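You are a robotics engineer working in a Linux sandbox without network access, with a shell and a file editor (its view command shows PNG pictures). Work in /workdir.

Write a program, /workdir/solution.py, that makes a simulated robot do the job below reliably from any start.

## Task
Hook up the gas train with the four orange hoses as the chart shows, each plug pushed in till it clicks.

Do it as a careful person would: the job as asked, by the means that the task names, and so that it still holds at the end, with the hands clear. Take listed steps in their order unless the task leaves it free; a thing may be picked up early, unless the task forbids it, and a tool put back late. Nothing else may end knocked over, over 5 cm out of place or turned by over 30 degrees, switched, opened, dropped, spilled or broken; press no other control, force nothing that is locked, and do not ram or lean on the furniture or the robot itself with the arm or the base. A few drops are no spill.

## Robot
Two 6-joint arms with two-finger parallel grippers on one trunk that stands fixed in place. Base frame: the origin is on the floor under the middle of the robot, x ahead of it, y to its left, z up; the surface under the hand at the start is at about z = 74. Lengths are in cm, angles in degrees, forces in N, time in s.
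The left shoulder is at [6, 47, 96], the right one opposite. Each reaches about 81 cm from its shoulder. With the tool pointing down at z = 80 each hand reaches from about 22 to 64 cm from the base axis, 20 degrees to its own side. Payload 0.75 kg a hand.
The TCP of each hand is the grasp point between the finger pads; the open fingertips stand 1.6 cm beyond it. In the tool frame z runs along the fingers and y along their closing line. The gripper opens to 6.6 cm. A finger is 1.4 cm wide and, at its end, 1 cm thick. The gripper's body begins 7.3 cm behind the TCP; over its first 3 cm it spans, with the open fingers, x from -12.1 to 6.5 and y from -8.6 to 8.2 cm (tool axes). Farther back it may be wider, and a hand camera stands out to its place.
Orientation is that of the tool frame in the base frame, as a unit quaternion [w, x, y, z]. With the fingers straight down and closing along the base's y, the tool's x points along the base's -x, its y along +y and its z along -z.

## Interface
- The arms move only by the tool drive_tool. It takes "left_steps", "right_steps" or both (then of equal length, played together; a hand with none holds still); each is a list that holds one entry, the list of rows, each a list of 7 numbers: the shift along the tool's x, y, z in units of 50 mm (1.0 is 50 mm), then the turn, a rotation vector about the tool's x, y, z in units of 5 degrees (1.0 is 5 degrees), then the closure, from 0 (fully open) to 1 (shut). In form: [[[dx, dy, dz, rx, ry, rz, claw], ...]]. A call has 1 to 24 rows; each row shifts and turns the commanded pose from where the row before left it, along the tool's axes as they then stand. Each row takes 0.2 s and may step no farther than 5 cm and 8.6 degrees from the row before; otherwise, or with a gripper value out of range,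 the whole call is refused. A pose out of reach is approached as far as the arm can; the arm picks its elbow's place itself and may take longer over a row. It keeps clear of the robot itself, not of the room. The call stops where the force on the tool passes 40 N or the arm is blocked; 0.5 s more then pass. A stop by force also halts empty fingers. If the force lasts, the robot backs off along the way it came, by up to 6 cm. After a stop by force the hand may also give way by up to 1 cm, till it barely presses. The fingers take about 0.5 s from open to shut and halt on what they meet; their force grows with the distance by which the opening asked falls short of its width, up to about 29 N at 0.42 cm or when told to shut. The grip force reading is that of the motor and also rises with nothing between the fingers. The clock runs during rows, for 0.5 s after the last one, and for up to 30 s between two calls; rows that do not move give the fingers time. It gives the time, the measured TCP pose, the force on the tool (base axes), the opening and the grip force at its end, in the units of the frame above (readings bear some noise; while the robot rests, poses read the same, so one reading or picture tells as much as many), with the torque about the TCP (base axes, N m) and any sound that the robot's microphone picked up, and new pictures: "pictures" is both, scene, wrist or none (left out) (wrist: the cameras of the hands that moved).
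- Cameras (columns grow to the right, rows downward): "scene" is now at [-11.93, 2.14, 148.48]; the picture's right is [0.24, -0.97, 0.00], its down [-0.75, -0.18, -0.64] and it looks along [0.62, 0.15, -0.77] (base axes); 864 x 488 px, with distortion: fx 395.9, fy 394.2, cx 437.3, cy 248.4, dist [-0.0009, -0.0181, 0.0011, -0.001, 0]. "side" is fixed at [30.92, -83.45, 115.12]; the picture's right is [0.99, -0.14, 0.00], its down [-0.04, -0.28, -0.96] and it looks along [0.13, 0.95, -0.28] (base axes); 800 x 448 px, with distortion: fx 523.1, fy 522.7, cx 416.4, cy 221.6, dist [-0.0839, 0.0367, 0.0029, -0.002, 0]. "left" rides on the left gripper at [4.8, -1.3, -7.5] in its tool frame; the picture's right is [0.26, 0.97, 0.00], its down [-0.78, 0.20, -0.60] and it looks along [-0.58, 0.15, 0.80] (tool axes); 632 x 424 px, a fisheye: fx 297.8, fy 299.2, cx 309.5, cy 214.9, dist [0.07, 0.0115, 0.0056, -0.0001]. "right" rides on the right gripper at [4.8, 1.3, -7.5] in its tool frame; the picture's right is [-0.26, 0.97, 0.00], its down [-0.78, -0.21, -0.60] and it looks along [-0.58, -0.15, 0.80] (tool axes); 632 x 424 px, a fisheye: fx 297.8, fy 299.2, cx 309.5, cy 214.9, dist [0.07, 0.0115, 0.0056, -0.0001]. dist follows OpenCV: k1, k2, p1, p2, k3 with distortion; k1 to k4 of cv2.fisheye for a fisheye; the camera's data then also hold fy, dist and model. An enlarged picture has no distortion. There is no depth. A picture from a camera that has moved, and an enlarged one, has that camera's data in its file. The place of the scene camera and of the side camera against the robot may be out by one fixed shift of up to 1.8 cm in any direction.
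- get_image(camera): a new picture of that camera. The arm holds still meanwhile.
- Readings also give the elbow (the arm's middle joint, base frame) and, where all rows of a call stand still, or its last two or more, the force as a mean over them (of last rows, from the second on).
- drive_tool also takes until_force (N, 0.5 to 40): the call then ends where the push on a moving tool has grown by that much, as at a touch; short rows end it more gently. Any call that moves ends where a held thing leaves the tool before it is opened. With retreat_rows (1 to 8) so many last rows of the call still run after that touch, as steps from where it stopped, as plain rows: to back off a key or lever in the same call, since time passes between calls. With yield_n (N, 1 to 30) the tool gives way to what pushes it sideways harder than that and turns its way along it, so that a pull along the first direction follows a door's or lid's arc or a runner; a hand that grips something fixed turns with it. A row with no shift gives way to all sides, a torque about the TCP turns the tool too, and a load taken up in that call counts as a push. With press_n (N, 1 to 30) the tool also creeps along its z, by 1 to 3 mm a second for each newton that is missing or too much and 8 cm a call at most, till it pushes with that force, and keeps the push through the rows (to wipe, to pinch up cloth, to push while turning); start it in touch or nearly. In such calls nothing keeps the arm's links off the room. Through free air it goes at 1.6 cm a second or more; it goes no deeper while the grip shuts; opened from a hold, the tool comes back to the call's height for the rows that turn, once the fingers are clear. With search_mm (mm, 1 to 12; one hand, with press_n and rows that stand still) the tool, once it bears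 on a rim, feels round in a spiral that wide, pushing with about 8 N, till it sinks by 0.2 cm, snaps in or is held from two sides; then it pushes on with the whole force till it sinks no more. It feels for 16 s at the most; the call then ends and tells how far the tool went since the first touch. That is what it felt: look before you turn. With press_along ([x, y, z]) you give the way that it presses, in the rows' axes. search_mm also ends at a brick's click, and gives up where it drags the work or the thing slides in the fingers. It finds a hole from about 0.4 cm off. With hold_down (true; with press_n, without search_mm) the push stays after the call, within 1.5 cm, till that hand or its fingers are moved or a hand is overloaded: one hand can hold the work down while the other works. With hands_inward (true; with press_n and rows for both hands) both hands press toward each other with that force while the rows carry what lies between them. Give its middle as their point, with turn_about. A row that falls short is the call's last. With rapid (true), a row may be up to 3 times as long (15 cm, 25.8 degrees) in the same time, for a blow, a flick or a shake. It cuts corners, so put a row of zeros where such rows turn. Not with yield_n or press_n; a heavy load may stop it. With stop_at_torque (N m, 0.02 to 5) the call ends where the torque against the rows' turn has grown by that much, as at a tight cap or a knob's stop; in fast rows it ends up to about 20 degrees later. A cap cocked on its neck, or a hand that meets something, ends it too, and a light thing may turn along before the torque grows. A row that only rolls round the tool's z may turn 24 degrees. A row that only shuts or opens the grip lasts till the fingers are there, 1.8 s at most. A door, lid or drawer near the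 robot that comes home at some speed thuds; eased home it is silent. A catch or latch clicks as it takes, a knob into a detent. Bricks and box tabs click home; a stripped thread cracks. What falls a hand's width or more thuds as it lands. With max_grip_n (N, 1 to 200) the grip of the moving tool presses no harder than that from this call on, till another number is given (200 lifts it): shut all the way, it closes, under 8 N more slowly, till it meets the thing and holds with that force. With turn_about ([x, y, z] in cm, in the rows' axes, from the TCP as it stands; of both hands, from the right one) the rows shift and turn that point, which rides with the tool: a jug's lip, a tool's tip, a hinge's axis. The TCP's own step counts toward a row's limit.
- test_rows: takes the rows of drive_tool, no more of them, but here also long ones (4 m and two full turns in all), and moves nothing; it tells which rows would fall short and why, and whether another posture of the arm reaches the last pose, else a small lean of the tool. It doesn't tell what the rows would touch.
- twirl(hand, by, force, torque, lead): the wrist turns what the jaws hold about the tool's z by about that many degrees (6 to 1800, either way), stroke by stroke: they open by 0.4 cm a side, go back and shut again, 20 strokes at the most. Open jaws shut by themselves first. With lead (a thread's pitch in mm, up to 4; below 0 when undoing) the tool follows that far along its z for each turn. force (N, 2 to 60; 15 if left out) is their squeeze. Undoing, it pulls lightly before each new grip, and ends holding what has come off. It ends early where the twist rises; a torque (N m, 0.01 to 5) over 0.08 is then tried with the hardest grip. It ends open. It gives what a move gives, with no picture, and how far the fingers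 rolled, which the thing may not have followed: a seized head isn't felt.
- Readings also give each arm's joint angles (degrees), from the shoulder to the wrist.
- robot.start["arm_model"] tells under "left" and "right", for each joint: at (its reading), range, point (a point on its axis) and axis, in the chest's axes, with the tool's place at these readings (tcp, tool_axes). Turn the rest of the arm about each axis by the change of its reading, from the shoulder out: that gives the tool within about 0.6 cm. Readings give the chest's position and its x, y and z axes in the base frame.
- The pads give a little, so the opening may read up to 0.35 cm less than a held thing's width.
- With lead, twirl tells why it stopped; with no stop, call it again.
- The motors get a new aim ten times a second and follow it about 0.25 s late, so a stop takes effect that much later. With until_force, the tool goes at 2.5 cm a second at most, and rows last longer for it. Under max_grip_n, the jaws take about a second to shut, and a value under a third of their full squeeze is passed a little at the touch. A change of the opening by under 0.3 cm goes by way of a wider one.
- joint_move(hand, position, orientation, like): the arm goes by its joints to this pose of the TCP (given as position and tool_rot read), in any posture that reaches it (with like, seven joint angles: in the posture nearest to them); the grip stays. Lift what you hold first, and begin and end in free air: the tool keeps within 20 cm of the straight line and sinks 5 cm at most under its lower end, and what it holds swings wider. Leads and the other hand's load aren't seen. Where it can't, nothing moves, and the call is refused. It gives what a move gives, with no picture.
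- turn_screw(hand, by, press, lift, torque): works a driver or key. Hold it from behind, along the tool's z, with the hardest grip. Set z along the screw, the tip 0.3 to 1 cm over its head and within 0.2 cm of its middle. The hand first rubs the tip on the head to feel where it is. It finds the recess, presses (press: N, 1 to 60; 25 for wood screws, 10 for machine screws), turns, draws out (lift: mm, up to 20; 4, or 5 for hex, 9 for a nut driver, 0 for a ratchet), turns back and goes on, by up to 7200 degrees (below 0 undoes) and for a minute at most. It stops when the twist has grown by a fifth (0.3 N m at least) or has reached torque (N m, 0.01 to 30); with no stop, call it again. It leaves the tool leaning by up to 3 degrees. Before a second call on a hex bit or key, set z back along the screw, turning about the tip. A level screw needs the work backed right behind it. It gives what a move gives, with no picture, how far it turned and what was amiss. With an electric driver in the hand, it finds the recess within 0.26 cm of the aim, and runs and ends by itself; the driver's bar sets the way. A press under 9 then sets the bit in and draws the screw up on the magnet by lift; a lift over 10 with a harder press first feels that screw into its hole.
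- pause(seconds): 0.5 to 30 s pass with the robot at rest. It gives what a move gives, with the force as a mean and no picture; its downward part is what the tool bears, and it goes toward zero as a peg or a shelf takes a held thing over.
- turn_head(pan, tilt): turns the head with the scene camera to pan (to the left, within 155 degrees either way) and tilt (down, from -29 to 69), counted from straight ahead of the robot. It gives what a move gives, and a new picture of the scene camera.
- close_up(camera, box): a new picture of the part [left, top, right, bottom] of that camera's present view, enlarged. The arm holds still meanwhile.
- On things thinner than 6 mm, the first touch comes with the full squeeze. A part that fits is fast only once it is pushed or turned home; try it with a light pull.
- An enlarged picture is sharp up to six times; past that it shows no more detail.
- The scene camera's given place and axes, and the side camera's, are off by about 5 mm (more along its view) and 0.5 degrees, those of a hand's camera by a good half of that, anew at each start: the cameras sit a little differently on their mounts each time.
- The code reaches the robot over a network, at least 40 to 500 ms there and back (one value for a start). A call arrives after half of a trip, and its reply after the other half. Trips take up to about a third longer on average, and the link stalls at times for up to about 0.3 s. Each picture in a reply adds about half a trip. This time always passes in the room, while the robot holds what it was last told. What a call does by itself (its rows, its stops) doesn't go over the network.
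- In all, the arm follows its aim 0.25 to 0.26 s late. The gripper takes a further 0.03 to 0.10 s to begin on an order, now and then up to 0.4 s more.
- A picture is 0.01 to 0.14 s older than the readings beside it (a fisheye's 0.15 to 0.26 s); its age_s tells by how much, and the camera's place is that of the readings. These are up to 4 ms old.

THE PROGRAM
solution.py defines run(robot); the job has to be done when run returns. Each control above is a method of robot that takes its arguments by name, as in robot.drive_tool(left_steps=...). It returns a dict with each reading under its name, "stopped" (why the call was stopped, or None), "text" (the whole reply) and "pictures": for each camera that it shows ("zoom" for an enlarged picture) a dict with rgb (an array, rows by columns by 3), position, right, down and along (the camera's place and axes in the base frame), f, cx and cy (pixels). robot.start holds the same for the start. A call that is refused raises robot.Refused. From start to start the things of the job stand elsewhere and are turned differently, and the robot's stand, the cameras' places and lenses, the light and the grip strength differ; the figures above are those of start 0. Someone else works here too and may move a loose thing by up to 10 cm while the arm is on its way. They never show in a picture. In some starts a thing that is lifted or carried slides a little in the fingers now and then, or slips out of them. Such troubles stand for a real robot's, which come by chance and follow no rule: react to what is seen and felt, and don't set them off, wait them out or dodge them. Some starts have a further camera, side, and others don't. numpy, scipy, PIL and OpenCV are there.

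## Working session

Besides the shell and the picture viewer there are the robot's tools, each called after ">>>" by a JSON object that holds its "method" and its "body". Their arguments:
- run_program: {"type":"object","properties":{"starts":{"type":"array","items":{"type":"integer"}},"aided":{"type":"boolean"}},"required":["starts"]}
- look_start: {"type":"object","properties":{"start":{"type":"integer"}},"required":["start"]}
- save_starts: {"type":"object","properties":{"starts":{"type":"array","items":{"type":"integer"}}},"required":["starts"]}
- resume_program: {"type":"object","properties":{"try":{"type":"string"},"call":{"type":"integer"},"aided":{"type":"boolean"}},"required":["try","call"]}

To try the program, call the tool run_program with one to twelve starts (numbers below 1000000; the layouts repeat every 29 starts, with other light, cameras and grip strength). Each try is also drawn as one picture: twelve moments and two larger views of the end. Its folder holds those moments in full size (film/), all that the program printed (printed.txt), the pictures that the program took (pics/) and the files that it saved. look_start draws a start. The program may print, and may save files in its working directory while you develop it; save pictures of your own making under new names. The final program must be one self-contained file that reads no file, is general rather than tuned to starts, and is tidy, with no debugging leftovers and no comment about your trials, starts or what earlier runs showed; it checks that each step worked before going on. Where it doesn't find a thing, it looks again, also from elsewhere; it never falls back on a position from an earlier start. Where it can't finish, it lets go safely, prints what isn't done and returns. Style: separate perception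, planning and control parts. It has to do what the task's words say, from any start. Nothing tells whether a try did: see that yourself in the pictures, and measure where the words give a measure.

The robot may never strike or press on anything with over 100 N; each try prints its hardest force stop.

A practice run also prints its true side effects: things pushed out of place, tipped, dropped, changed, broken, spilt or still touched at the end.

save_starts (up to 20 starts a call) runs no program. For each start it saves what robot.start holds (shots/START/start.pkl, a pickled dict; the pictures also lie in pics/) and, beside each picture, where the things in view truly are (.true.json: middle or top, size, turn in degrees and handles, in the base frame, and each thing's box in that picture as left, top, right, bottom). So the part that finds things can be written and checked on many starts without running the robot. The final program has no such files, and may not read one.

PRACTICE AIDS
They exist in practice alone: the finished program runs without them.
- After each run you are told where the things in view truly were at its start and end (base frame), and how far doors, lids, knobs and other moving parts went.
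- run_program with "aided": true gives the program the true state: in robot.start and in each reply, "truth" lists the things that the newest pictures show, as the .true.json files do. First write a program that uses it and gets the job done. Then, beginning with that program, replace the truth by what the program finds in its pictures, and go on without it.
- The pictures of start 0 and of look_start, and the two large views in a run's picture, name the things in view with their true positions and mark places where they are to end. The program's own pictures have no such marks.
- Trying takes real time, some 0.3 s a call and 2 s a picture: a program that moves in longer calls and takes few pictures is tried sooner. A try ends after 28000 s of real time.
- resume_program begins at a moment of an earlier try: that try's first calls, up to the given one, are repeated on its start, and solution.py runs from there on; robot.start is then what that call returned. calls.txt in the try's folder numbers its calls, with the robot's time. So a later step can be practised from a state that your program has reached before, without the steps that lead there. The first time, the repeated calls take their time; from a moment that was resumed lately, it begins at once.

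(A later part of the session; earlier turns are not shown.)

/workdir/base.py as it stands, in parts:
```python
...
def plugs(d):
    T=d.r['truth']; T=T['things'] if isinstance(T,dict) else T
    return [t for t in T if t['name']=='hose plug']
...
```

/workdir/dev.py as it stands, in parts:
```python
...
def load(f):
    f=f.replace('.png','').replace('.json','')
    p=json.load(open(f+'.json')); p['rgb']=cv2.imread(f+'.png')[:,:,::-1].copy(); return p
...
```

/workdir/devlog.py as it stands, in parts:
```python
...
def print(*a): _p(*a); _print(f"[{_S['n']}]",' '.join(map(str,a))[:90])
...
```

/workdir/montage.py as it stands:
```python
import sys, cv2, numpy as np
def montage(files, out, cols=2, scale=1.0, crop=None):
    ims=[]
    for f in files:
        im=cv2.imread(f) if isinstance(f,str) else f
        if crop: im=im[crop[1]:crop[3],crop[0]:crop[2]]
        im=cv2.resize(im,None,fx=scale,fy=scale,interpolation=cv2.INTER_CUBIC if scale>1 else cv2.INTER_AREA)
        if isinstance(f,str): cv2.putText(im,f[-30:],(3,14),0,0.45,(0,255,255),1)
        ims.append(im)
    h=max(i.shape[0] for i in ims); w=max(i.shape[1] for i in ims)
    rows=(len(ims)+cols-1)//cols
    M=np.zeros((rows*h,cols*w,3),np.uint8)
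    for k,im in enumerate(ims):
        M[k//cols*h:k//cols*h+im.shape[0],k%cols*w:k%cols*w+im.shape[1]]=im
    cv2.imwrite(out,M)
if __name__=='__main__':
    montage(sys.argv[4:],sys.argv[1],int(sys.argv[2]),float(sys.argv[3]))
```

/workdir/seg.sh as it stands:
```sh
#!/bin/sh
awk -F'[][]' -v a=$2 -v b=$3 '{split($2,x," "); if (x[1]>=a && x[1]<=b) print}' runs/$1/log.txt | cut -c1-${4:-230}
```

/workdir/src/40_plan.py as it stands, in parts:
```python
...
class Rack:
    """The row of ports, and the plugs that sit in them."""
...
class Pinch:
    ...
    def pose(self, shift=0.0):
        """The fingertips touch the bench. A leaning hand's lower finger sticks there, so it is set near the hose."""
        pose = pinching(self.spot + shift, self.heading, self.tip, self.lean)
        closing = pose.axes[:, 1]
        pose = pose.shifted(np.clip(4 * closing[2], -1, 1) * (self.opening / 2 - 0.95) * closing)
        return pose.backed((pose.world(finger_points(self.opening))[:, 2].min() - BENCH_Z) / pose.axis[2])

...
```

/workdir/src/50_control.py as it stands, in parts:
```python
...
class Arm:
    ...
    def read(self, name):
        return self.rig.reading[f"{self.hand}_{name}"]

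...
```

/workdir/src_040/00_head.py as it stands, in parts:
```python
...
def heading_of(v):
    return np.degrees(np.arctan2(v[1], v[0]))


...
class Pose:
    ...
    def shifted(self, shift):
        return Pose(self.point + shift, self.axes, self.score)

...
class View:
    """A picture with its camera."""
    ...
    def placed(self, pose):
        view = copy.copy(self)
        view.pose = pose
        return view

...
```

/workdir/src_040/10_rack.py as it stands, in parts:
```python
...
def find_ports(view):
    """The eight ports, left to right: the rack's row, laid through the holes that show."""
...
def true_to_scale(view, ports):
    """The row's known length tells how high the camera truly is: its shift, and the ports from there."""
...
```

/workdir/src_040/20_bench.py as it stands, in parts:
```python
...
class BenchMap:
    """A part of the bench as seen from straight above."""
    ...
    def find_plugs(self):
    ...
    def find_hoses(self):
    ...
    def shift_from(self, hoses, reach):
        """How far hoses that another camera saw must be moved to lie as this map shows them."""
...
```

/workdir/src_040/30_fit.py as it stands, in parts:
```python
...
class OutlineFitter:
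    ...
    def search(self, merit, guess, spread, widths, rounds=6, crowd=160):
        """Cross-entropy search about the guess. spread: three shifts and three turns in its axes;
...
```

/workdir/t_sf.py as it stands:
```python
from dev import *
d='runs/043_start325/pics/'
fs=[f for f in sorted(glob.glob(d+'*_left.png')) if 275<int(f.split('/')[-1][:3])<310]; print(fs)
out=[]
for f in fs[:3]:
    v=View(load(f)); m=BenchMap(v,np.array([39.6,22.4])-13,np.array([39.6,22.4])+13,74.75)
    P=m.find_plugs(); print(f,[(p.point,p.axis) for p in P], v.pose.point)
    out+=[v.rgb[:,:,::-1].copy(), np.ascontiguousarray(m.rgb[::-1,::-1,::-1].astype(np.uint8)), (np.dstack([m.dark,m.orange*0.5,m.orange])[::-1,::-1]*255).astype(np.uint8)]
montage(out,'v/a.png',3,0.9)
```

```bash
cd /workdir && ls runs/043_start325/pics | grep png | tr '\n' ' ' | cut -c1-1500; echo; ls runs/043_start325 runs/043_start325/film; head -5 runs/043_start320/calls.txt | cut -c1-200; wc -l runs/043_start320/calls.txt; cat x_pinch.py | head -30; python3 - <<'EOF'
import re,glob
for f in sorted(glob.glob('/workdir/runs/04[023]*/log.txt')):
    L=open(f).read().split('\n')
    for i,l in enumerate(L):
        if '== swing_forward' in l and '245' not in f[:30]:
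            out=[]
            for x in L[i+1:]:
                if 'OPEN' in x or 'Setback' in x: break
                m=re.search(r'F\[\s*(-?\d+)\s+(-?\d+)\s+(-?\d+)\] w([\d.]+)',x)
                if m and float(m[4])<1.9: out.append(f"{m[1]},{m[2]},{m[3]}"+('*' if 'heard' in x else ''))
            print(f[14:-8],l[30:],' '.join(out))
EOF
```

```text
000_left.png 000_right.png 000_scene.png 000_side.png 002_scene.png 003_zoom.png 007_left.png 009_left.png 012_left.png 014_left.png 030_zoom.png 033_zoom.png 036_zoom.png 039_zoom.png 047_zoom.png 050_zoom.png 054_zoom.png 056_zoom.png 059_zoom.png 075_scene.png 076_zoom.png 080_zoom.png 082_zoom.png 085_zoom.png 087_zoom.png 091_zoom.png 093_zoom.png 097_zoom.png 099_zoom.png 126_zoom.png 129_zoom.png 131_zoom.png 146_scene.png 147_zoom.png 151_right.png 153_right.png 155_right.png 157_right.png 170_zoom.png 173_zoom.png 175_zoom.png 177_zoom.png 180_zoom.png 186_zoom.png 189_zoom.png 192_zoom.png 194_zoom.png 196_zoom.png 199_zoom.png 213_scene.png 214_zoom.png 217_zoom.png 219_zoom.png 221_zoom.png 224_zoom.png 226_zoom.png 238_scene.png 239_zoom.png 242_zoom.png 244_zoom.png 246_zoom.png 247_zoom.png 250_zoom.png 252_zoom.png 254_zoom.png 255_zoom.png 257_zoom.png 264_zoom.png 266_zoom.png 268_zoom.png 270_zoom.png 271_zoom.png 274_zoom.png 276_zoom.png 277_zoom.png 279_zoom.png 285_zoom.png 288_zoom.png 290_zoom.png 292_zoom.png 295_zoom.png 297_zoom.png 300_zoom.png 303_zoom.png 305_zoom.png 318_scene.png 319_zoom.png 322_left.png 324_left.png 326_left.png 331_scene.png 332_zoom.png 335_left.png 337_left.png 339_left.png 344_scene.png 345_zoom.png 348_left.png 350_left.png 352_left.png 354_left.png 366_zoom.png 368_zoom.png 369_zoom.png 371_zoom.png 373_zoom.png 375_zoom.png 382_zoom.png 384_zoom.png 387_zoom.png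 389_zoom.png 391_zoom.png 405_scene.png 406_zoom.png 409

runs/043_start325:
calls.txt
film
film.png
log.txt
pics
printed.txt
rec.pkl
solution.py

runs/043_start325/film:
00_0s.png
01_61s.png
02_119s.png
03_255s.png
04_394s.png
05_568s.png
06_766s.png
07_907s.png
08_1025s.png
09_1184s.png
10_1287s.png
11_1389s.png
1 3.4 s drive_tool
2 4.8 s turn_head
3 5.4 s close_up
4 15.3 s drive_tool
5 16.9 s drive_tool
437 runs/043_start320/calls.txt

def _run(robot):
    job=Job(robot)
    for hand,end,dist,lean in (("right",1,5.5,20),("right",1,1.0,20),("right",1,5.5,12),("left",0,1.0,20),("left",0,5.5,20),("left",0,5.5,12)):
        view=job.overview(); hoses=BenchMap(view,*job.rack.forecourt).find_hoses()
        whole=min((h for h in hoses if len(h.plugs)==2),key=lambda h:h.line[:,0].mean())
        ends=sorted(whole.from_each_end(),key=lambda h:-h.line[0,1]); hose=ends[end]
        pinch=Pinch(hand,hose,int(dist/TRACE_STEP),0,0,2.8); pinch.lean=lean*np.sign(pinch.heading)
        _p('TRY',hand,dist,pinch.lean,pinch.spot); arm=job.arms[hand]
        def shots():
            p=arm.pose.along(1.0); robot.close_up(camera='side',box=View(robot.start['pictures']['side']).box([p],5.0)); arm.enlarged([p],2.5)
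        try:
            arm.opening = pinch.opening
            shift = job.look_for_hose(arm, pinch, hoses)
            for height, reach in ((8.0, 1.3), (3.2, 1.1), (1.6, 0.8)):
                arm.advance(pinch.pose(shift).backed(height))
                shift = shift + job.bench_map(arm, pinch.spot + shift, 5.0).snap_to_hose(pinch.piece + shift, reach)
            job.touch_bench(arm, pinch.pose(shift))
            shots()
            for opening in (1.6, 0.0):
                drop = (arm.opening - max(opening, 0.5)) / 2 * abs(np.sin(np.radians(pinch.lean)))
                arm.move(arm.aim.shifted(-drop * UP), speed=3.0)
                arm.grip(opening, rows=4)
                shots()
            arm.move(arm.aim.backed(2.0), speed=5.0)
            print('RESULT',hand,dist,lean,arm.width)
            arm.move(arm.aim.backed(-1.0), speed=5.0)
        except Setback as s: print(s)
        job.recover()
040_start203 [2, 'left', 0, 25] -7,6,3 -7,8,2 -8,10,1 -9,11,2 -3,6,14 -7,6,4
040_start207 [0, 'left', 35, -5] -7,4,2 -11,-1,8 -16,2,9 -17,4,8 -21,6,10 -18,8,17 -18,7,8
040_start210 [1, 'left', 25, -5] -3,2,2 2,-4,3 -3,-2,4 -3,-1,5 -2,0,13 -3,2,1
040_start211 [3, 'left', -15, 10] -5,4,2 -2,4,0 -4,6,2 -6,9,2 -4,5,13 -2,3,1
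040_start211 [0, 'left', 25, -5] -2,3,2 0,-2,2 1,-4,2 0,-3,3 3,-1,9 -2,0,1
040_start211 [7, 'right', -40, 5] -4,-3,4 0,3,5 -2,2,4 -6,2,6 -6,0,6 -4,-2,13 -7,-1,6
040_start215 [2, 'left', 30, -10] 2,-6,1 3,-7,0 4,-7,0 4,-8,0 4,-8,0 6,-8,7 4,-6,0
040_start215 [3, 'right', 0, 15] -4,-8,2 -2,2,4 -5,-3,6 -4,-4,15 -4,-5,2
040_start215 [5, 'right', 30, -15] -3,-2,2 -2,-2,2 0,-1,1 -1,-3,2 -3,-3,2 -2,-3,14 -3,-3,2
040_start215 [5, 'right', 10, -5] -4,-2,2 -2,-4,1 0,-4,-1 -4,-3,14 -5,-4,3
040_start216 [1, 'left', 30, -5] -8,7,3 -5,0,6 -7,1,6 -6,2,7 -5,4,16 -11,6,7
040_start217 [7, 'right', -40, 5] -3,0,2 -2,2,3 -3,2,3 -4,1,3 -4,1,4 0,0,11 -4,0,2
040_start217 [7, 'right', -25, 5] -4,-3,1 -4,1,6 -5,0,4 -6,-1,5 -2,-1,12 -5,0,4
040_start221 [1, 'left', 25, -5] -8,5,4 -10,1,5 -11,2,6 -13,4,6 -10,7,15 -14,8,7
040_start221 [7, 'right', -35, 5] 0,2,0 0,4,6 0,3,5 1,2,4 2,3,2 4,4,10 2,4,0
040_start221 [0, 'left', 35, -5] -7,2,4 -10,-1,7 -10,2,5 -13,3,6 -17,5,8 -14,6,16 -20,7,9
040_start221 [0, 'left', 30, -5] -7,4,4 -11,1,5 -10,1,5 -14,5,7 -11,6,14 -17,7,7
040_start243 [0, 'left', 35, -5] -3,2,3 -3,-2,5 -9,0,6 -9,2,7 -6,1,5 0,-2,12 -2,0,3
040_start252 [7, 'right', -20, 0] -4,-3,2 -5,0,3 -5,-1,4 -5,-2,15 -6,-4,5
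042_start216 [1, 'left', 25, -5] -2,2,4 -3,1,6 -4,1,6 -6,3,7 -2,3,14 -7,4,4
042_start217 [7, 'right', -40, 5] -5,-3,2 -6,1,6 -9,1,6 -11,-2,7 -7,-1,5 0,0,12 -9,-3,6
042_start252 [7, 'right', -30, 0] -4,-2,3 1,4,5 -1,3,4 -4,1,5 -1,-1,12 -2,0,4
043_start319 [7, 'right', -25, 0] -8,-5,2 -12,-2,8 -11,-3,7 -13,-4,8 -10,-5,16 -17,-7,8
043_start319 [7, 'right', -30, 10] -8,-2,5 -9,-2,6 -13,-4,7 -13,-5,7 -12,-5,7 -10,-7,15 -14,-7,6
043_start320 [3, 'left', -10, 20] -5,5,3 -4,6,1 -3,8,1 -7,11,1 1,1,16 -8,13,0
043_start320 [0, 'left', 40, -5] 
043_start320 [0, 'left', 40, -10] -15,6,6 -14,1,9 -17,4,9 -22,4,11 -24,6,12 -24,8,11 -16,7,17 -26,8,12
043_start320 [7, 'right', -25, 5] -5,-4,1 -4,1,5 -6,-1,6 -3,0,4 -3,-2,12 -10,-5,4
043_start321 [2, 'left', -10, 10] -4,3,3 -4,5,1 -5,8,1 -4,3,14 -5,4,3
043_start321 [7, 'right', -30, -5] -4,-3,1 1,3,2 -4,3,4 -5,0,4 -1,0,13 -3,0,1
043_start322 [4, 'left', 10, -25] -10,10,3 -5,0,5 -8,3,7 -11,8,6 -8,7,13 -10,10,6
043_start322 [0, 'left', 35, 0] 
043_start322 [0, 'left', 35, -10] -15,7,7 -14,2,8 -17,4,8 -16,6,7 -28,11,10 -20,9,18 -27,12,12
043_start323 [3, 'left', -25, 25] -7,7,3 -4,6,2 -4,5,1 -6,9,2 -6,10,1 -11,15,2 0,-3,15 -13,17,2
043_start323 [5, 'right', -20, 10] -6,-7,1 0,4,5 -2,2,3 -3,1,3 -2,-2,10 -3,-2,2
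043_start323 [7, 'right', -30, 5] -5,-3,3 -3,1,5 -8,-2,6 -10,-3,6 -5,-2,14 -9,-6,5
043_start323 [0, 'left', 30, -5] -7,5,2 -12,0,7 -16,3,9 -18,5,9 -13,5,15 -13,4,6
043_start325 [0, 'left', 40, -5] -6,1,2 1,-4,3 0,-4,3 -2,-3,2 0,-3,2 0,-2,12 -4,1,1
043_start326 [7, 'right', -25, 5] -6,-5,1 -2,2,4 -4,1,3 -4,1,5 -4,-2,12 -8,-4,3
043_start326 [0, 'left', 35, -5] -5,3,1 0,-2,3 -6,-1,4 -7,0,5 -8,1,4 -1,1,12 -10,4,5
043_start327 [0, 'left', 30, -5] -6,4,3 -1,-2,4 -2,-1,4 -4,1,5 -1,2,13 -4,0,4
043_start327 [7, 'right', -30, 5] -3,-1,2 -7,-1,5 -8,-1,6 -8,-1,5 -6,-3,13 -7,-3,3
043_start328 [1, 'left', 20, -5] -6,5,3 -6,0,4 -7,2,5 -11,4,7 -6,5,13 -12,5,7
043_start329 [7, 'right', -35, 5] 3,2,-1 8,9,0 8,10,1 9,10,0 10,10,0 13,9,5 10,9,0
043_start329 [0, 'left', 35, 5] -4,1,4 -5,-2,3 -9,-1,7 -11,3,7 -8,2,16 -7,1,6
043_start330 [3, 'left', -10, 25] -4,3,4 -2,4,-1 -2,5,0 -4,7,0 3,-4,13 -5,6,3
043_start330 [7, 'right', -25, 10] -2,-1,1 0,3,3 2,2,4 2,4,3 6,3,9 2,3,1
```

```bash
cd /workdir && sed -i 's/275<int(f.split(.\/.)\[-1\]\[:3\])<310/320<int(f.split("\/")[-1][:3])<340/' t_sf.py && rm -f v/a.png && python3 t_sf.py; ./seg.sh 043_start330 3 12 200 | grep "shift_from\|PLAN"
```

```text
['runs/043_start325/pics/322_left.png', 'runs/043_start325/pics/324_left.png', 'runs/043_start325/pics/326_left.png', 'runs/043_start325/pics/335_left.png', 'runs/043_start325/pics/337_left.png', 'runs/043_start325/pics/339_left.png']
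runs/043_start325/pics/322_left.png [(array([38.28, 22.63, 74.75]), array([-0.23,  0.97,  0.  ]))] [34.38 25.86 97.44]
runs/043_start325/pics/324_left.png [(array([38.  , 22.49, 74.75]), array([-0.23,  0.97,  0.  ]))] [34.63 22.98 97.1 ]
runs/043_start325/pics/326_left.png [(array([38.86, 22.59, 74.75]), array([-0.21,  0.98,  0.  ]))] [34.09 29.38 96.7 ]
[  3     5s] PLAN (4, 5) left heading -15 arch -132.0 pinch [29.14 -5.31 74.37] long 22.5 hd 76 tip 0 lean 0 open 2.8 cpu 3.3
[  6    19s] shift_from (array([-1.38, -1.06,  0.  ]), [array([ 27.48, -11.46]), array([ 40.12, -17.33])])
[  8    21s] shift_from (array([-1.54, -1.03,  0.  ]), [array([ 39.96, -17.3 ]), array([ 27.27, -11.54])])
[ 10    24s] shift_from (array([-0.91, -1.22,  0.  ]), [array([ 27.83, -11.46]), array([ 40.58, -17.5 ])])
```

View /workdir/v/a.png

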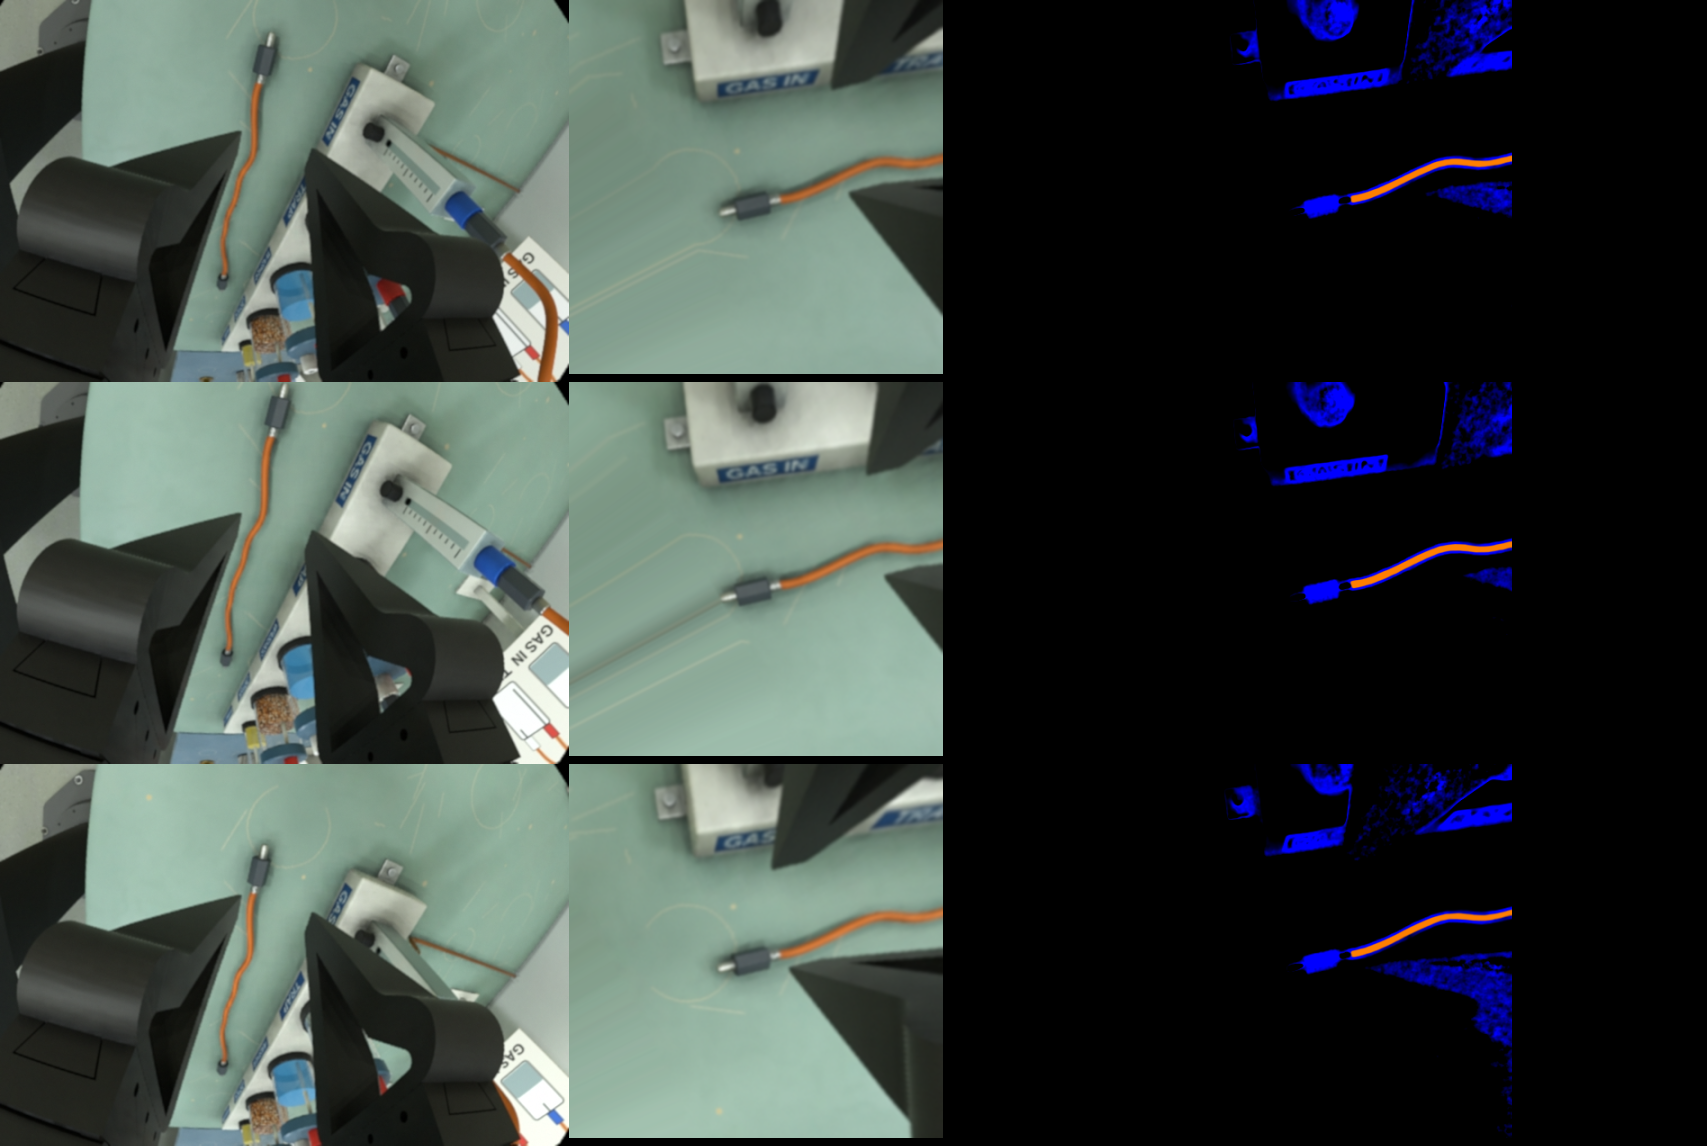

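```bash
cd /workdir && cat > t_sf.py <<'EOF'
from dev import *
d='runs/043_start325/pics/'
v0=View(load(d+'003_zoom.png')); sh,ports=true_to_scale(v0,find_ports(v0)); rack=Rack(ports)
v=View(load(d+'319_zoom.png')); v=v.placed(v.pose.shifted(sh)); M=BenchMap(v,*rack.forecourt); H=M.find_hoses()
for h in H: print([(p.point,p.axis,heading_of(p.axis)) for p in h.plugs],h.line[:24:4,:2].tolist())
w=View(load(d+'322_left.png')); c=H[-1].plugs[0].point; m=BenchMap(w,c-13,c+13,74.75); print(m.shift_from(H,6.0)[0],[(p.point,heading_of(p.axis)) for p in m.find_plugs()])
def crop(M,c,r):
    i,j=((c[:2]-M.origin[:2])/M.STEP).astype(int); k=int(r/M.STEP); s=np.s_[max(i-k,0):i+k,max(j-k,0):j+k]
    return [cv2.resize(x,None,fx=2,fy=2) for x in (np.ascontiguousarray(M.rgb[s][::-1,::-1,::-1].astype(np.uint8)), (np.dstack([M.dark,M.orange*0.5,M.orange])[s][::-1,::-1]*255).astype(np.uint8))]
montage(crop(M,np.array([39.6,20.]),8)+[v.rgb[:,:,::-1].copy()],'v/a.png',3,0.8)
EOF
rm -f v/a.png; python3 t_sf.py
```

```text
[(array([ 29.62, -30.42,  74.75]), array([ 0.01, -1.  ,  0.  ]), np.float64(-89.41442775888963)), (array([29.07,  0.14, 74.75]), array([0.02, 1.  , 0.  ]), np.float64(88.8201210571022))] [[29.402094950271263, -28.41775661821747], [29.486349437098028, -26.419532110948698], [29.674938130718314, -24.429819990607697], [29.837540259442598, -22.43695651062062], [29.843273902602885, -20.437478721929793], [29.562451827981953, -18.46075179840108]]
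[(array([41.22, 22.37, 74.75]), array([-0.09,  1.  ,  0.  ]), np.float64(95.17315767275466)), (array([44.92, -7.92, 74.75]), array([ 0.11, -0.99,  0.  ]), np.float64(-83.82999810008242))] [[41.20165674907896, 20.36344558931058], [41.563401507262036, 18.396955052323705], [42.00202945889823, 16.446348841538814], [42.4917358317824, 14.507228507893522], [42.77441631104743, 12.540821747914], [42.42500308831131, 10.574885494542803]]
None [(array([38.25, 22.62, 74.75]), np.float64(102.7259878013544))]
```

View /workdir/v/a.png

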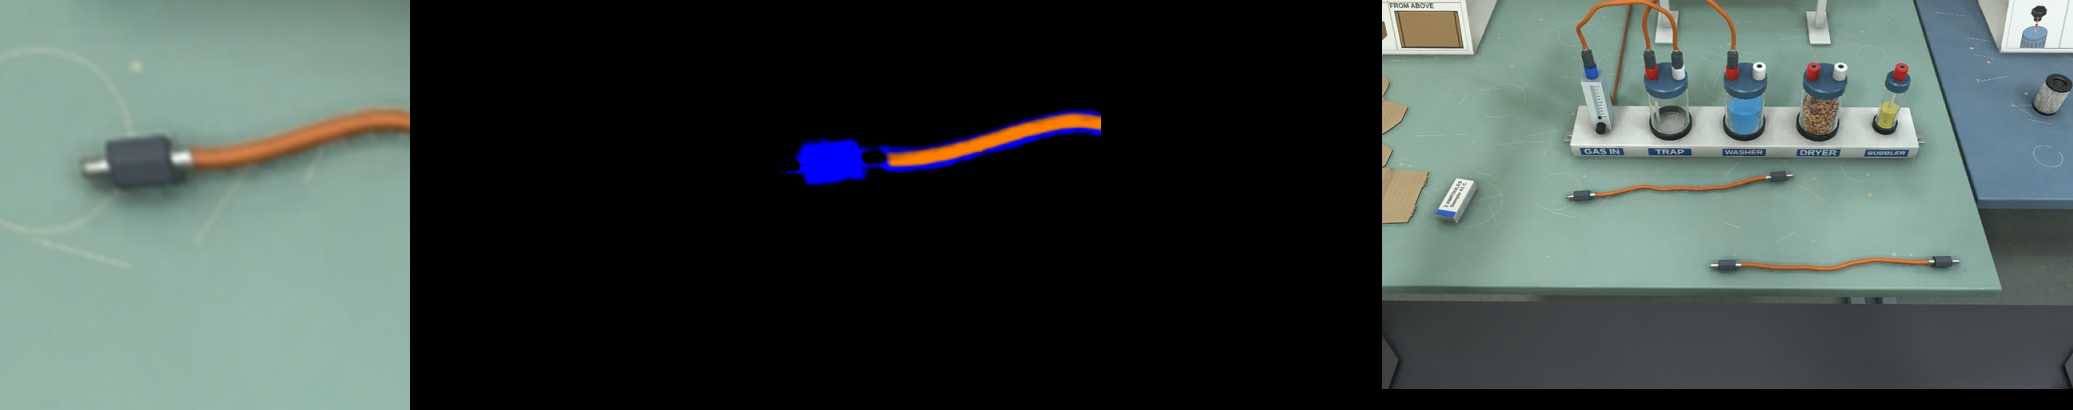

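```bash
cd /workdir; ls; wc -l src/*.py; cat mk.sh
```

```text
base.py
camlib.py
dev.py
devlog.py
ed.py
mk.sh
montage.py
old
pics
runs
seg.sh
shots
show.sh
solution.py
src
src_040
start0
t_arch.py
t_bench.py
t_cal.py
t_clear.py
t_cost.py
t_depth.py
t_edge.py
t_expo.py
t_first.py
t_fit.py
t_held.py
t_hloc.py
t_hloc2.py
t_hstat.py
t_joint.py
t_joint2.py
t_plan.py
t_ploc.py
t_plug.py
t_port.py
t_pstat.py
t_replay.py
t_sf.py
t_swing.py
t_take.py
t_tilt.py
t_tl.py
t_tries.py
t_x.py
v
vr.py
x_laydown.py
x_loose.py
x_pinch.py
x_unplug.py
  209 src/00_head.py
   73 src/10_rack.py
  188 src/20_bench.py
  350 src/30_fit.py
  437 src/40_plan.py
  197 src/50_control.py
  448 src/60_job.py
 1902 total
#!/bin/sh
cd /workdir; cat src/*.py > solution.py
[ "$1" = final ] || cat devlog.py >> solution.py
[ -n "$2" ] && cat $2 >> solution.py
python3 -c "import ast;ast.parse(open('/workdir/solution.py').read())"
```

```bash
cd /workdir; cat src/00_head.py src/20_bench.py
```

```text
"""Hook up the gas train: four hoses, eight plugs, as the chart shows.

For each link one hand pinches a hose near its end and lifts it. The other hand takes the
plug that then hangs down, lines it up with its port by its own camera and pushes it home.
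The second plug, which now dangles before the rack, is taken and pushed home the same way.
"""
import copy
import itertools

import cv2
import numpy as np
from scipy import ndimage
from scipy.spatial.transform import Rotation

# ----------------------------------------------------------------------------
# The equipment (cm, degrees)
# ----------------------------------------------------------------------------
BENCH_Z = 74.0
STAND_FRONT, STAND_Z = 19.5, 83.3

PORT_Z = BENCH_Z + 15.6
PORT_R, PORT_H, PORT_ROUND, HOLE_R = 0.9, 2.0, 0.105, 0.392
# The ports from left to right, and the four links between them on the chart.
PORTS = (("gas in", "blue"), ("trap", "red"), ("trap", "white"), ("washer", "red"),
         ("washer", "white"), ("dryer", "red"), ("dryer", "white"), ("bubbler", "red"))
PORT_OFFSETS = np.array([0.0, 9.0, 13.0, 21.0, 25.0, 33.0, 37.0, 46.0])
LINKS = ((0, 2), (1, 3), (4, 5), (6, 7))
# Upright parts of the rack: offset along the row, distance before it, radius, top.
VESSELS = ((0.0, 0.0, 2.0, 87.6), (0.0, 3.0, 1.4, 81.5), (11.0, 0.0, 3.3, 87.6),
           (23.0, 0.0, 3.3, 87.6), (35.0, 0.0, 3.3, 87.6), (46.0, 0.0, 2.1, 87.6))
BASE_HALF_DEPTH, BASE_OVERHANG, BASE_Z = 4.7, 4.0, 77.0

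# A plug along its axis, from the middle of its hexagon toward its nose.
HEX_R, HEX_END, HEX_END_R = 0.835, 1.2, 0.77
NOSE_R, NOSE_END, NOSE_END_R = 0.335, 2.4, 0.25
FERRULE_R, FERRULE_END = 0.43, -2.0
HOSE_R, HOSE_LENGTH = 0.37, 27.0
# By so much a gripped plug sinks into the pads.
PAD_GIVE = 0.09
# The root of the hose's bending stiffness over a plug's weight.
HOSE_BEND = 8.1

UP = np.array([0.0, 0.0, 1.0])
HANDS = ("left", "right")
SIDE = {"left": 1.0, "right": -1.0}
OTHER = {"left": "right", "right": "left"}


# ----------------------------------------------------------------------------
# Geometry
# ----------------------------------------------------------------------------
def unit(v):
    v = np.asarray(v, float)
    return v / (np.linalg.norm(v, axis=-1, keepdims=True) + 1e-12)


def turn(axis, degrees):
    return Rotation.from_rotvec(unit(axis) * np.radians(degrees)).as_matrix()


def heading_vector(degrees):
    return np.array([np.cos(np.radians(degrees)), np.sin(np.radians(degrees)), 0.0])


def heading_of(v):
    return np.degrees(np.arctan2(v[1], v[0]))


def wrap(degrees):
    return (degrees + 180.0) % 360.0 - 180.0


def angle_between(a, b):
    return np.degrees(np.arccos(np.clip(unit(a) @ unit(b), -1.0, 1.0)))


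def across(v, axis):
    """The part of v at right angles to the unit vector axis."""
    return v - (v @ axis) * axis


def turn_onto(a, b):
    """The least rotation that takes direction a to direction b."""
    return turn(np.cross(a, b), angle_between(a, b))


def rotation_vector(R):
    return np.degrees(Rotation.from_matrix(R).as_rotvec())


def frame_along(axis, hint):
    """Axes with z along axis and x toward hint."""
    z = unit(axis)
    x = unit(across(np.asarray(hint, float), z))
    return np.stack([x, np.cross(z, x), z], -1)


def distances(points, others):
    """From each of the points to the nearest of the others."""
    if not len(others):
        return np.full(len(points), np.inf)
    return np.linalg.norm(np.asarray(points)[:, None] - others, axis=-1).min(1)


class Pose:
    """A frame: its origin and its axes as columns. A plug's z points along its nose."""

    def __init__(self, point, axes, score=0.0):
        self.point, self.axes, self.score = np.asarray(point, float), np.asarray(axes, float), score

    @property
    def axis(self):
        return self.axes[:, 2]

    def along(self, distance):
        return self.point + distance * self.axis

    def world(self, local):
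        return self.point + np.asarray(local, float) @ self.axes.T

    def local(self, world):
        return (np.asarray(world, float) - self.point) @ self.axes

    def __matmul__(self, inner):
        return Pose(self.world(inner.point), self.axes @ inner.axes, inner.score)

    def inverse(self):
        return Pose(-self.point @ self.axes, self.axes.T)

    def shifted(self, shift):
        return Pose(self.point + shift, self.axes, self.score)

    def backed(self, distance):
        return self.shifted(-distance * self.axis)

    def rolled(self, degrees):
        return Pose(self.point, self.axes @ turn(UP, degrees))

    def angle_to(self, other):
        return np.linalg.norm(rotation_vector(self.axes.T @ other.axes))

    def toward(self, other, share):
        spin = rotation_vector(self.axes.T @ other.axes)
        return Pose(self.point + share * (other.point - self.point),
                    self.axes @ turn(spin, share * np.linalg.norm(spin)))


class View:
    """A picture with its camera."""

    def __init__(self, picture):
        self.rgb = picture["rgb"]
        axes = np.array([picture["right"], picture["down"], picture["along"]], float).T
        self.pose = Pose(picture["position"], Rotation.from_matrix(axes).as_matrix())
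        self.focal = np.array([picture["f"], picture.get("fy", picture["f"])], float)
        self.centre = np.array([picture["cx"], picture["cy"]], float)
        self.size = np.array(self.rgb.shape[1::-1], float)
        self.fisheye = picture["dist"] if picture.get("model") == "fisheye" else None

    def placed(self, pose):
        view = copy.copy(self)
        view.pose = pose
        return view

    def project(self, points):
        local = self.pose.local(points)
        if self.fisheye is None:
            return local[..., :2] / np.maximum(local[..., 2:], 1e-3) * self.focal + self.centre
        angle = np.arctan2(np.linalg.norm(local[..., :2], axis=-1, keepdims=True), local[..., 2:])
        radius = angle * np.polyval([*self.fisheye[::-1], 1.0], angle ** 2)
        return unit(local[..., :2]) * radius * self.focal + self.centre

    def at_depth(self, pixels, depth):
        """The places that pixels of an enlarged picture show, at this depth."""
        xy = (np.asarray(pixels, float) - self.centre) / self.focal
        return self.pose.world(np.concatenate([xy, np.ones_like(xy[..., :1])], -1) * depth)

    def scale_at(self, points):
        """Pixels per cm."""
        return self.focal[0] / self.pose.local(points)[..., 2]

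    def shows(self, points, margin=0.0):
        pixels = self.project(points)
        return np.all((pixels >= margin) & (pixels <= self.size - 1 - margin), axis=-1)

    def box(self, points, reach=0.0):
        """The part of the picture that holds the points and so many cm round them."""
        pixels = self.project(points)
        margin = reach * self.focal[0] / distances([self.pose.point], points)[0]
        low, high = pixels.min(0) - margin, pixels.max(0) + margin
        size = np.minimum(np.maximum(high - low, 0.6 * np.max(high - low)), self.size)
        low = np.clip((low + high - size) / 2, 0, self.size - size)
        return [int(v) for v in (*low, *(low + size))]


def sample(image, pixels):
    """Bilinear samples of an image at (..., 2) pixels."""
    flat = np.asarray(pixels, np.float32).reshape(-1, 2)
    count = len(flat)
    grid = np.resize(flat, (-(-count // 1024), 1024, 2))
    values = cv2.remap(image, grid, None, cv2.INTER_LINEAR, borderMode=cv2.BORDER_REPLICATE)
    values = values.reshape(-1, *image.shape[2:])[:count]
    return values.reshape(np.shape(pixels)[:-1] + image.shape[2:])


def blurred(image, sigma):
    return cv2.GaussianBlur(np.asarray(image, np.float32), (0, 0), sigma)


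# ----------------------------------------------------------------------------
# Perception: hoses that lie on the bench
# ----------------------------------------------------------------------------
TRACE_STEP = 0.5


def orangeness(rgb):
    """1 on a hose, 0 elsewhere. In a glaring picture the red is greater than it reads."""
    r, g, b = np.moveaxis(np.asarray(rgb, np.float32) + 4.0, -1, 0)
    r = r + 4.0 * np.maximum(r - 240.0, 0.0)
    return (np.clip(((r - b) / r - 0.42) / 0.2, 0, 1) * np.clip((0.72 - g / r) / 0.1, 0, 1)
            * np.clip(((g - b) / r - 0.05) / 0.08, 0, 1))


def greenness(rgb):
    """The bench's colour, alike in light and shade. Glare is taken for the bench."""
    r, g, b = np.moveaxis(np.log(np.asarray(rgb, np.float32) + 4.0), -1, 0)
    return np.where(rgb[..., 1] > 245, 0.12, g - (r + b) / 2)


class Hose:
    """A hose on the bench: its centre line from its first plug on, the plugs that show, and
    how strongly the picture says that something lies across it."""

    def __init__(self, line, plugs, covered):
        self.line, self.plugs, self.covered = line, plugs, covered

    def from_each_end(self):
        both = [self, Hose(self.line[::-1], self.plugs[::-1], self.covered)]
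        return both[:len(self.plugs)]


class BenchMap:
    """A part of the bench as seen from straight above."""

    STEP = 0.0625

    def __init__(self, view, low, high, level=BENCH_Z + 0.75, hidden=None):
        self.origin = np.array([*low[:2], level])
        xs, ys = (np.arange(a, b, self.STEP) for a, b in zip(low[:2], high[:2]))
        pixels = view.project(np.stack(np.meshgrid(xs, ys, [level], indexing="ij"), -1)[:, :, 0])
        self.seen = np.all((pixels > 0) & (pixels < view.size - 1), -1)
        if hidden is not None:
            self.seen &= sample(hidden, pixels) == 0
        self.rgb = blurred(sample(view.rgb, pixels), 0.05 / self.STEP)
        self.orange = (orangeness(self.rgb) * self.seen).astype(np.float32)
        near = (blurred(self.orange, 1.5 / self.STEP) > 0.02) & self.seen
        if not near.any():
            near = ~near
        value, green = self.rgb.mean(-1), greenness(self.rgb)
        darker = np.clip((0.9 - value / (np.percentile(value[near], 70) + 1)) / 0.15, 0, 1)
        greyer = np.clip((np.percentile(green[near], 70) - green - 0.03) / 0.05, 0, 1)
        self.dark = (darker * greyer * (1 - self.orange) * self.seen).astype(np.float32)
        self.glow = np.maximum(self.rgb[..., 0] - self.rgb[..., 2], 0) * self.orange
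        ridge = blurred(self.glow, 0.12 / self.STEP)
        full = np.percentile(np.append(ridge[self.orange > 0.9], 1.0), 85)
        self.ridge = np.minimum(ridge / full, 1.0).astype(np.float32)

    def at(self, image, points):
        return sample(image, (np.asarray(points)[..., 1::-1] - self.origin[1::-1]) / self.STEP)

    def spots(self, mask, every):
        return np.argwhere(mask[::every, ::every]) * every * self.STEP + self.origin[:2]

    def plug_score(self, middles, headings):
        nose = np.stack([np.cos(headings), np.sin(headings)], -1)[:, None]
        side = nose[..., ::-1] * [-1, 1]

        def mean(image, alongs, sides):
            a, s = np.array(list(itertools.product(alongs, sides))).T
            return self.at(image, middles[:, None] + a[:, None] * nose + s[:, None] * side).mean(-1)

        lengthwise = np.linspace(-1.1, 1.1, 7)
        body = mean(self.dark, lengthwise, np.linspace(-0.62, 0.62, 5))
        flanks = [mean(self.dark, lengthwise, (s, 1.15 * s)) for s in (-1.15, 1.15)]
        ends = mean(self.dark, (-1.55, 1.55), (-0.65, 0.0, 0.65))
        hose = mean(self.orange, (-2.3, -2.7, -3.1), (-0.35, 0.0, 0.35))
        ferrule = mean(self.orange, (-1.4, -1.7), (-0.2, 0.0, 0.2))
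        return body * (1 - 0.25 * sum(flanks) - 0.5 * ends) * np.minimum(hose / 0.55, 1) - 0.4 * ferrule

    def find_plugs(self):
        solid = blurred(self.dark, 0.45 / self.STEP) > 0.6
        beside = ndimage.maximum_filter(self.orange, int(5.5 / self.STEP)) > 0.8
        spots = self.spots(solid & beside, 3)
        if not len(spots):
            return []
        headings = np.radians(np.arange(0, 360, 10))
        scores = np.array([self.plug_score(spots, np.full(len(spots), h)) for h in headings])
        score, heading = scores.max(0), headings[scores.argmax(0)]
        fine = np.array(list(itertools.product(np.linspace(-0.2, 0.2, 7), np.linspace(-0.2, 0.2, 7),
                                               np.radians(np.arange(-9, 10, 3)))))
        plugs = []
        while score.max() > 0.45:
            k = score.argmax()
            tries = np.append(spots[k], heading[k]) + fine
            weights = np.exp(60 * self.plug_score(tries[:, :2], tries[:, 2]).astype(float))
            x, y, h = weights @ tries / weights.sum()
            plugs.append(Pose([x, y, self.origin[2]], frame_along(heading_vector(np.degrees(h)), UP)))
            score[np.linalg.norm(spots - spots[k], axis=1) < 1.45] = 0
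        return plugs

    def trace(self, plug, others):
        """Follow the hose from a plug; gives its centre line and the plug at its far end."""
        step, turns = TRACE_STEP, np.radians([-14, -8, -3, 0, 3, 8, 14])
        start = plug.along(FERRULE_END)[:2]
        paths = (start + np.outer(np.linspace(-0.4, 0.4, 5), plug.axes[:2, 1]))[:, None]
        headings, costs = np.full(5, np.radians(heading_of(-plug.axis))), np.zeros(5)
        best = (np.inf, None, None)
        for count in range(1, int((HOSE_LENGTH + 1.5) / step) + 1):
            parent = np.repeat(np.arange(len(paths)), len(turns))
            bend = np.tile(turns, len(paths))
            headings = headings[parent] + bend
            forward = np.stack([np.cos(headings), np.sin(headings)], -1)
            ends = paths[parent, -1] + step * forward
            costs = costs[parent] + 1 - self.at(self.ridge, ends) + 12 * bend ** 2
            order = np.argsort(costs)
            cells = np.round(np.c_[ends / 0.1, headings / 0.1][order]) @ [4e6, 1e3, 1]
            keep = order[np.sort(np.unique(cells, return_index=True)[1])[:700]]
            paths = np.concatenate([paths[parent[keep]], ends[keep, None]], 1)
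            headings, costs, forward = headings[keep], costs[keep], forward[keep]
            short = HOSE_LENGTH - count * step
            if abs(short) < step / 2 and costs[0] + 14 < best[0]:
                best = (costs[0] + 14, paths[0], None)
            for other in others if abs(short) <= 1.5 else ():
                miss = np.linalg.norm(paths[:, -1] - other.along(FERRULE_END)[:2], axis=1)
                total = costs + 4 * miss ** 2 + 20 * (1 - forward @ other.axis[:2]) + short ** 2
                if total.min() < best[0]:
                    best = (total.min(), paths[total.argmin()], other)
        return best

    def covering(self, line):
        """The deepest dark stroke across the middle of a hose."""
        dense = ndimage.zoom(line, (6, 1), order=1)[8:-8]
        side = unit(np.gradient(dense, axis=0))[:, ::-1] * [-1, 1]
        glow = np.max([self.at(self.glow, dense + s * side) for s in (-0.08, 0.0, 0.08)], 0)
        glow = ndimage.gaussian_filter1d(glow, 0.8)
        return float(np.max(1 - glow / (ndimage.percentile_filter(glow, 70, 90) + 1e-3)))

    def find_hoses(self):
        plugs = self.find_plugs()
        traces = [(*self.trace(p, [q for q in plugs if q is not p]), p) for p in plugs]
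        hoses, used = [], set()
        for _, line, far, near in sorted(traces, key=lambda t: t[0]):
            if id(near) in used:
                continue
            ends = [near] if far is None or id(far) in used else [near, far]
            used.update(id(p) for p in ends)
            visible = line[:np.flatnonzero(self.at(self.orange, line) > 0.5).max(initial=6) + 1]
            level = np.full(len(visible), BENCH_Z + HOSE_R)
            hoses.append(Hose(np.c_[visible, level], ends, self.covering(visible)))
        return hoses

    def shift_from(self, hoses, reach):
        """How far hoses that another camera saw must be moved to lie as this map shows them."""
        orange = self.spots(self.orange > 0.8, 4)
        lines = np.concatenate([hose.line for hose in hoses])[:, :2]
        known = [plug for hose in hoses for plug in hose.plugs]
        best, plugs = (0.5, None), self.find_plugs()
        for here, there in itertools.product(plugs, known):
            shift = (here.point - there.point) * [1, 1, 0]
            if np.linalg.norm(shift) < reach and here.axis @ there.axis > 0.92:
                near = orange[np.linalg.norm(orange - here.point[:2], axis=1) < 12]
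                misses = distances(near - shift[:2], lines)
                agreement = np.mean(np.clip(1.5 - misses, 0, 1)) - 0.01 * np.linalg.norm(shift)
                best = max(best, (agreement, shift), key=lambda option: option[0])
        return best[1], plugs

    def snap_to_hose(self, line, reach):
        """The sideways shift that lays a short piece of centre line on the hose, if one is there."""
        side = np.cross(UP, unit(line[-1] - line[0]))
        shifts = np.arange(-reach, reach + 0.01, 0.05)
        widths = np.linspace(-HOSE_R, HOSE_R, 7)
        places = line + (shifts[:, None] + widths)[..., None, None] * side
        scores = self.at(self.orange, places).mean((1, 2))
        if scores.max() < 0.2:
            return None
        peak = shifts[np.argmax(scores - 0.1 * np.abs(shifts))]
        weights = scores ** 2 * (np.abs(shifts - peak) < 0.5)
        return side * (weights @ shifts) / weights.sum()


def find_arch(view, lines):
    """Of the lines on which a hose may hang, given by name, the one that the picture shows."""
    apart = ndimage.distance_transform_edt(orangeness(blurred(view.rgb, 1.0)) < 0.5).astype(np.float32)
    return min(lines, key=lambda name: np.minimum(
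        sample(apart, view.project(lines[name])) / view.scale_at(lines[name]), 3.0).mean())
```

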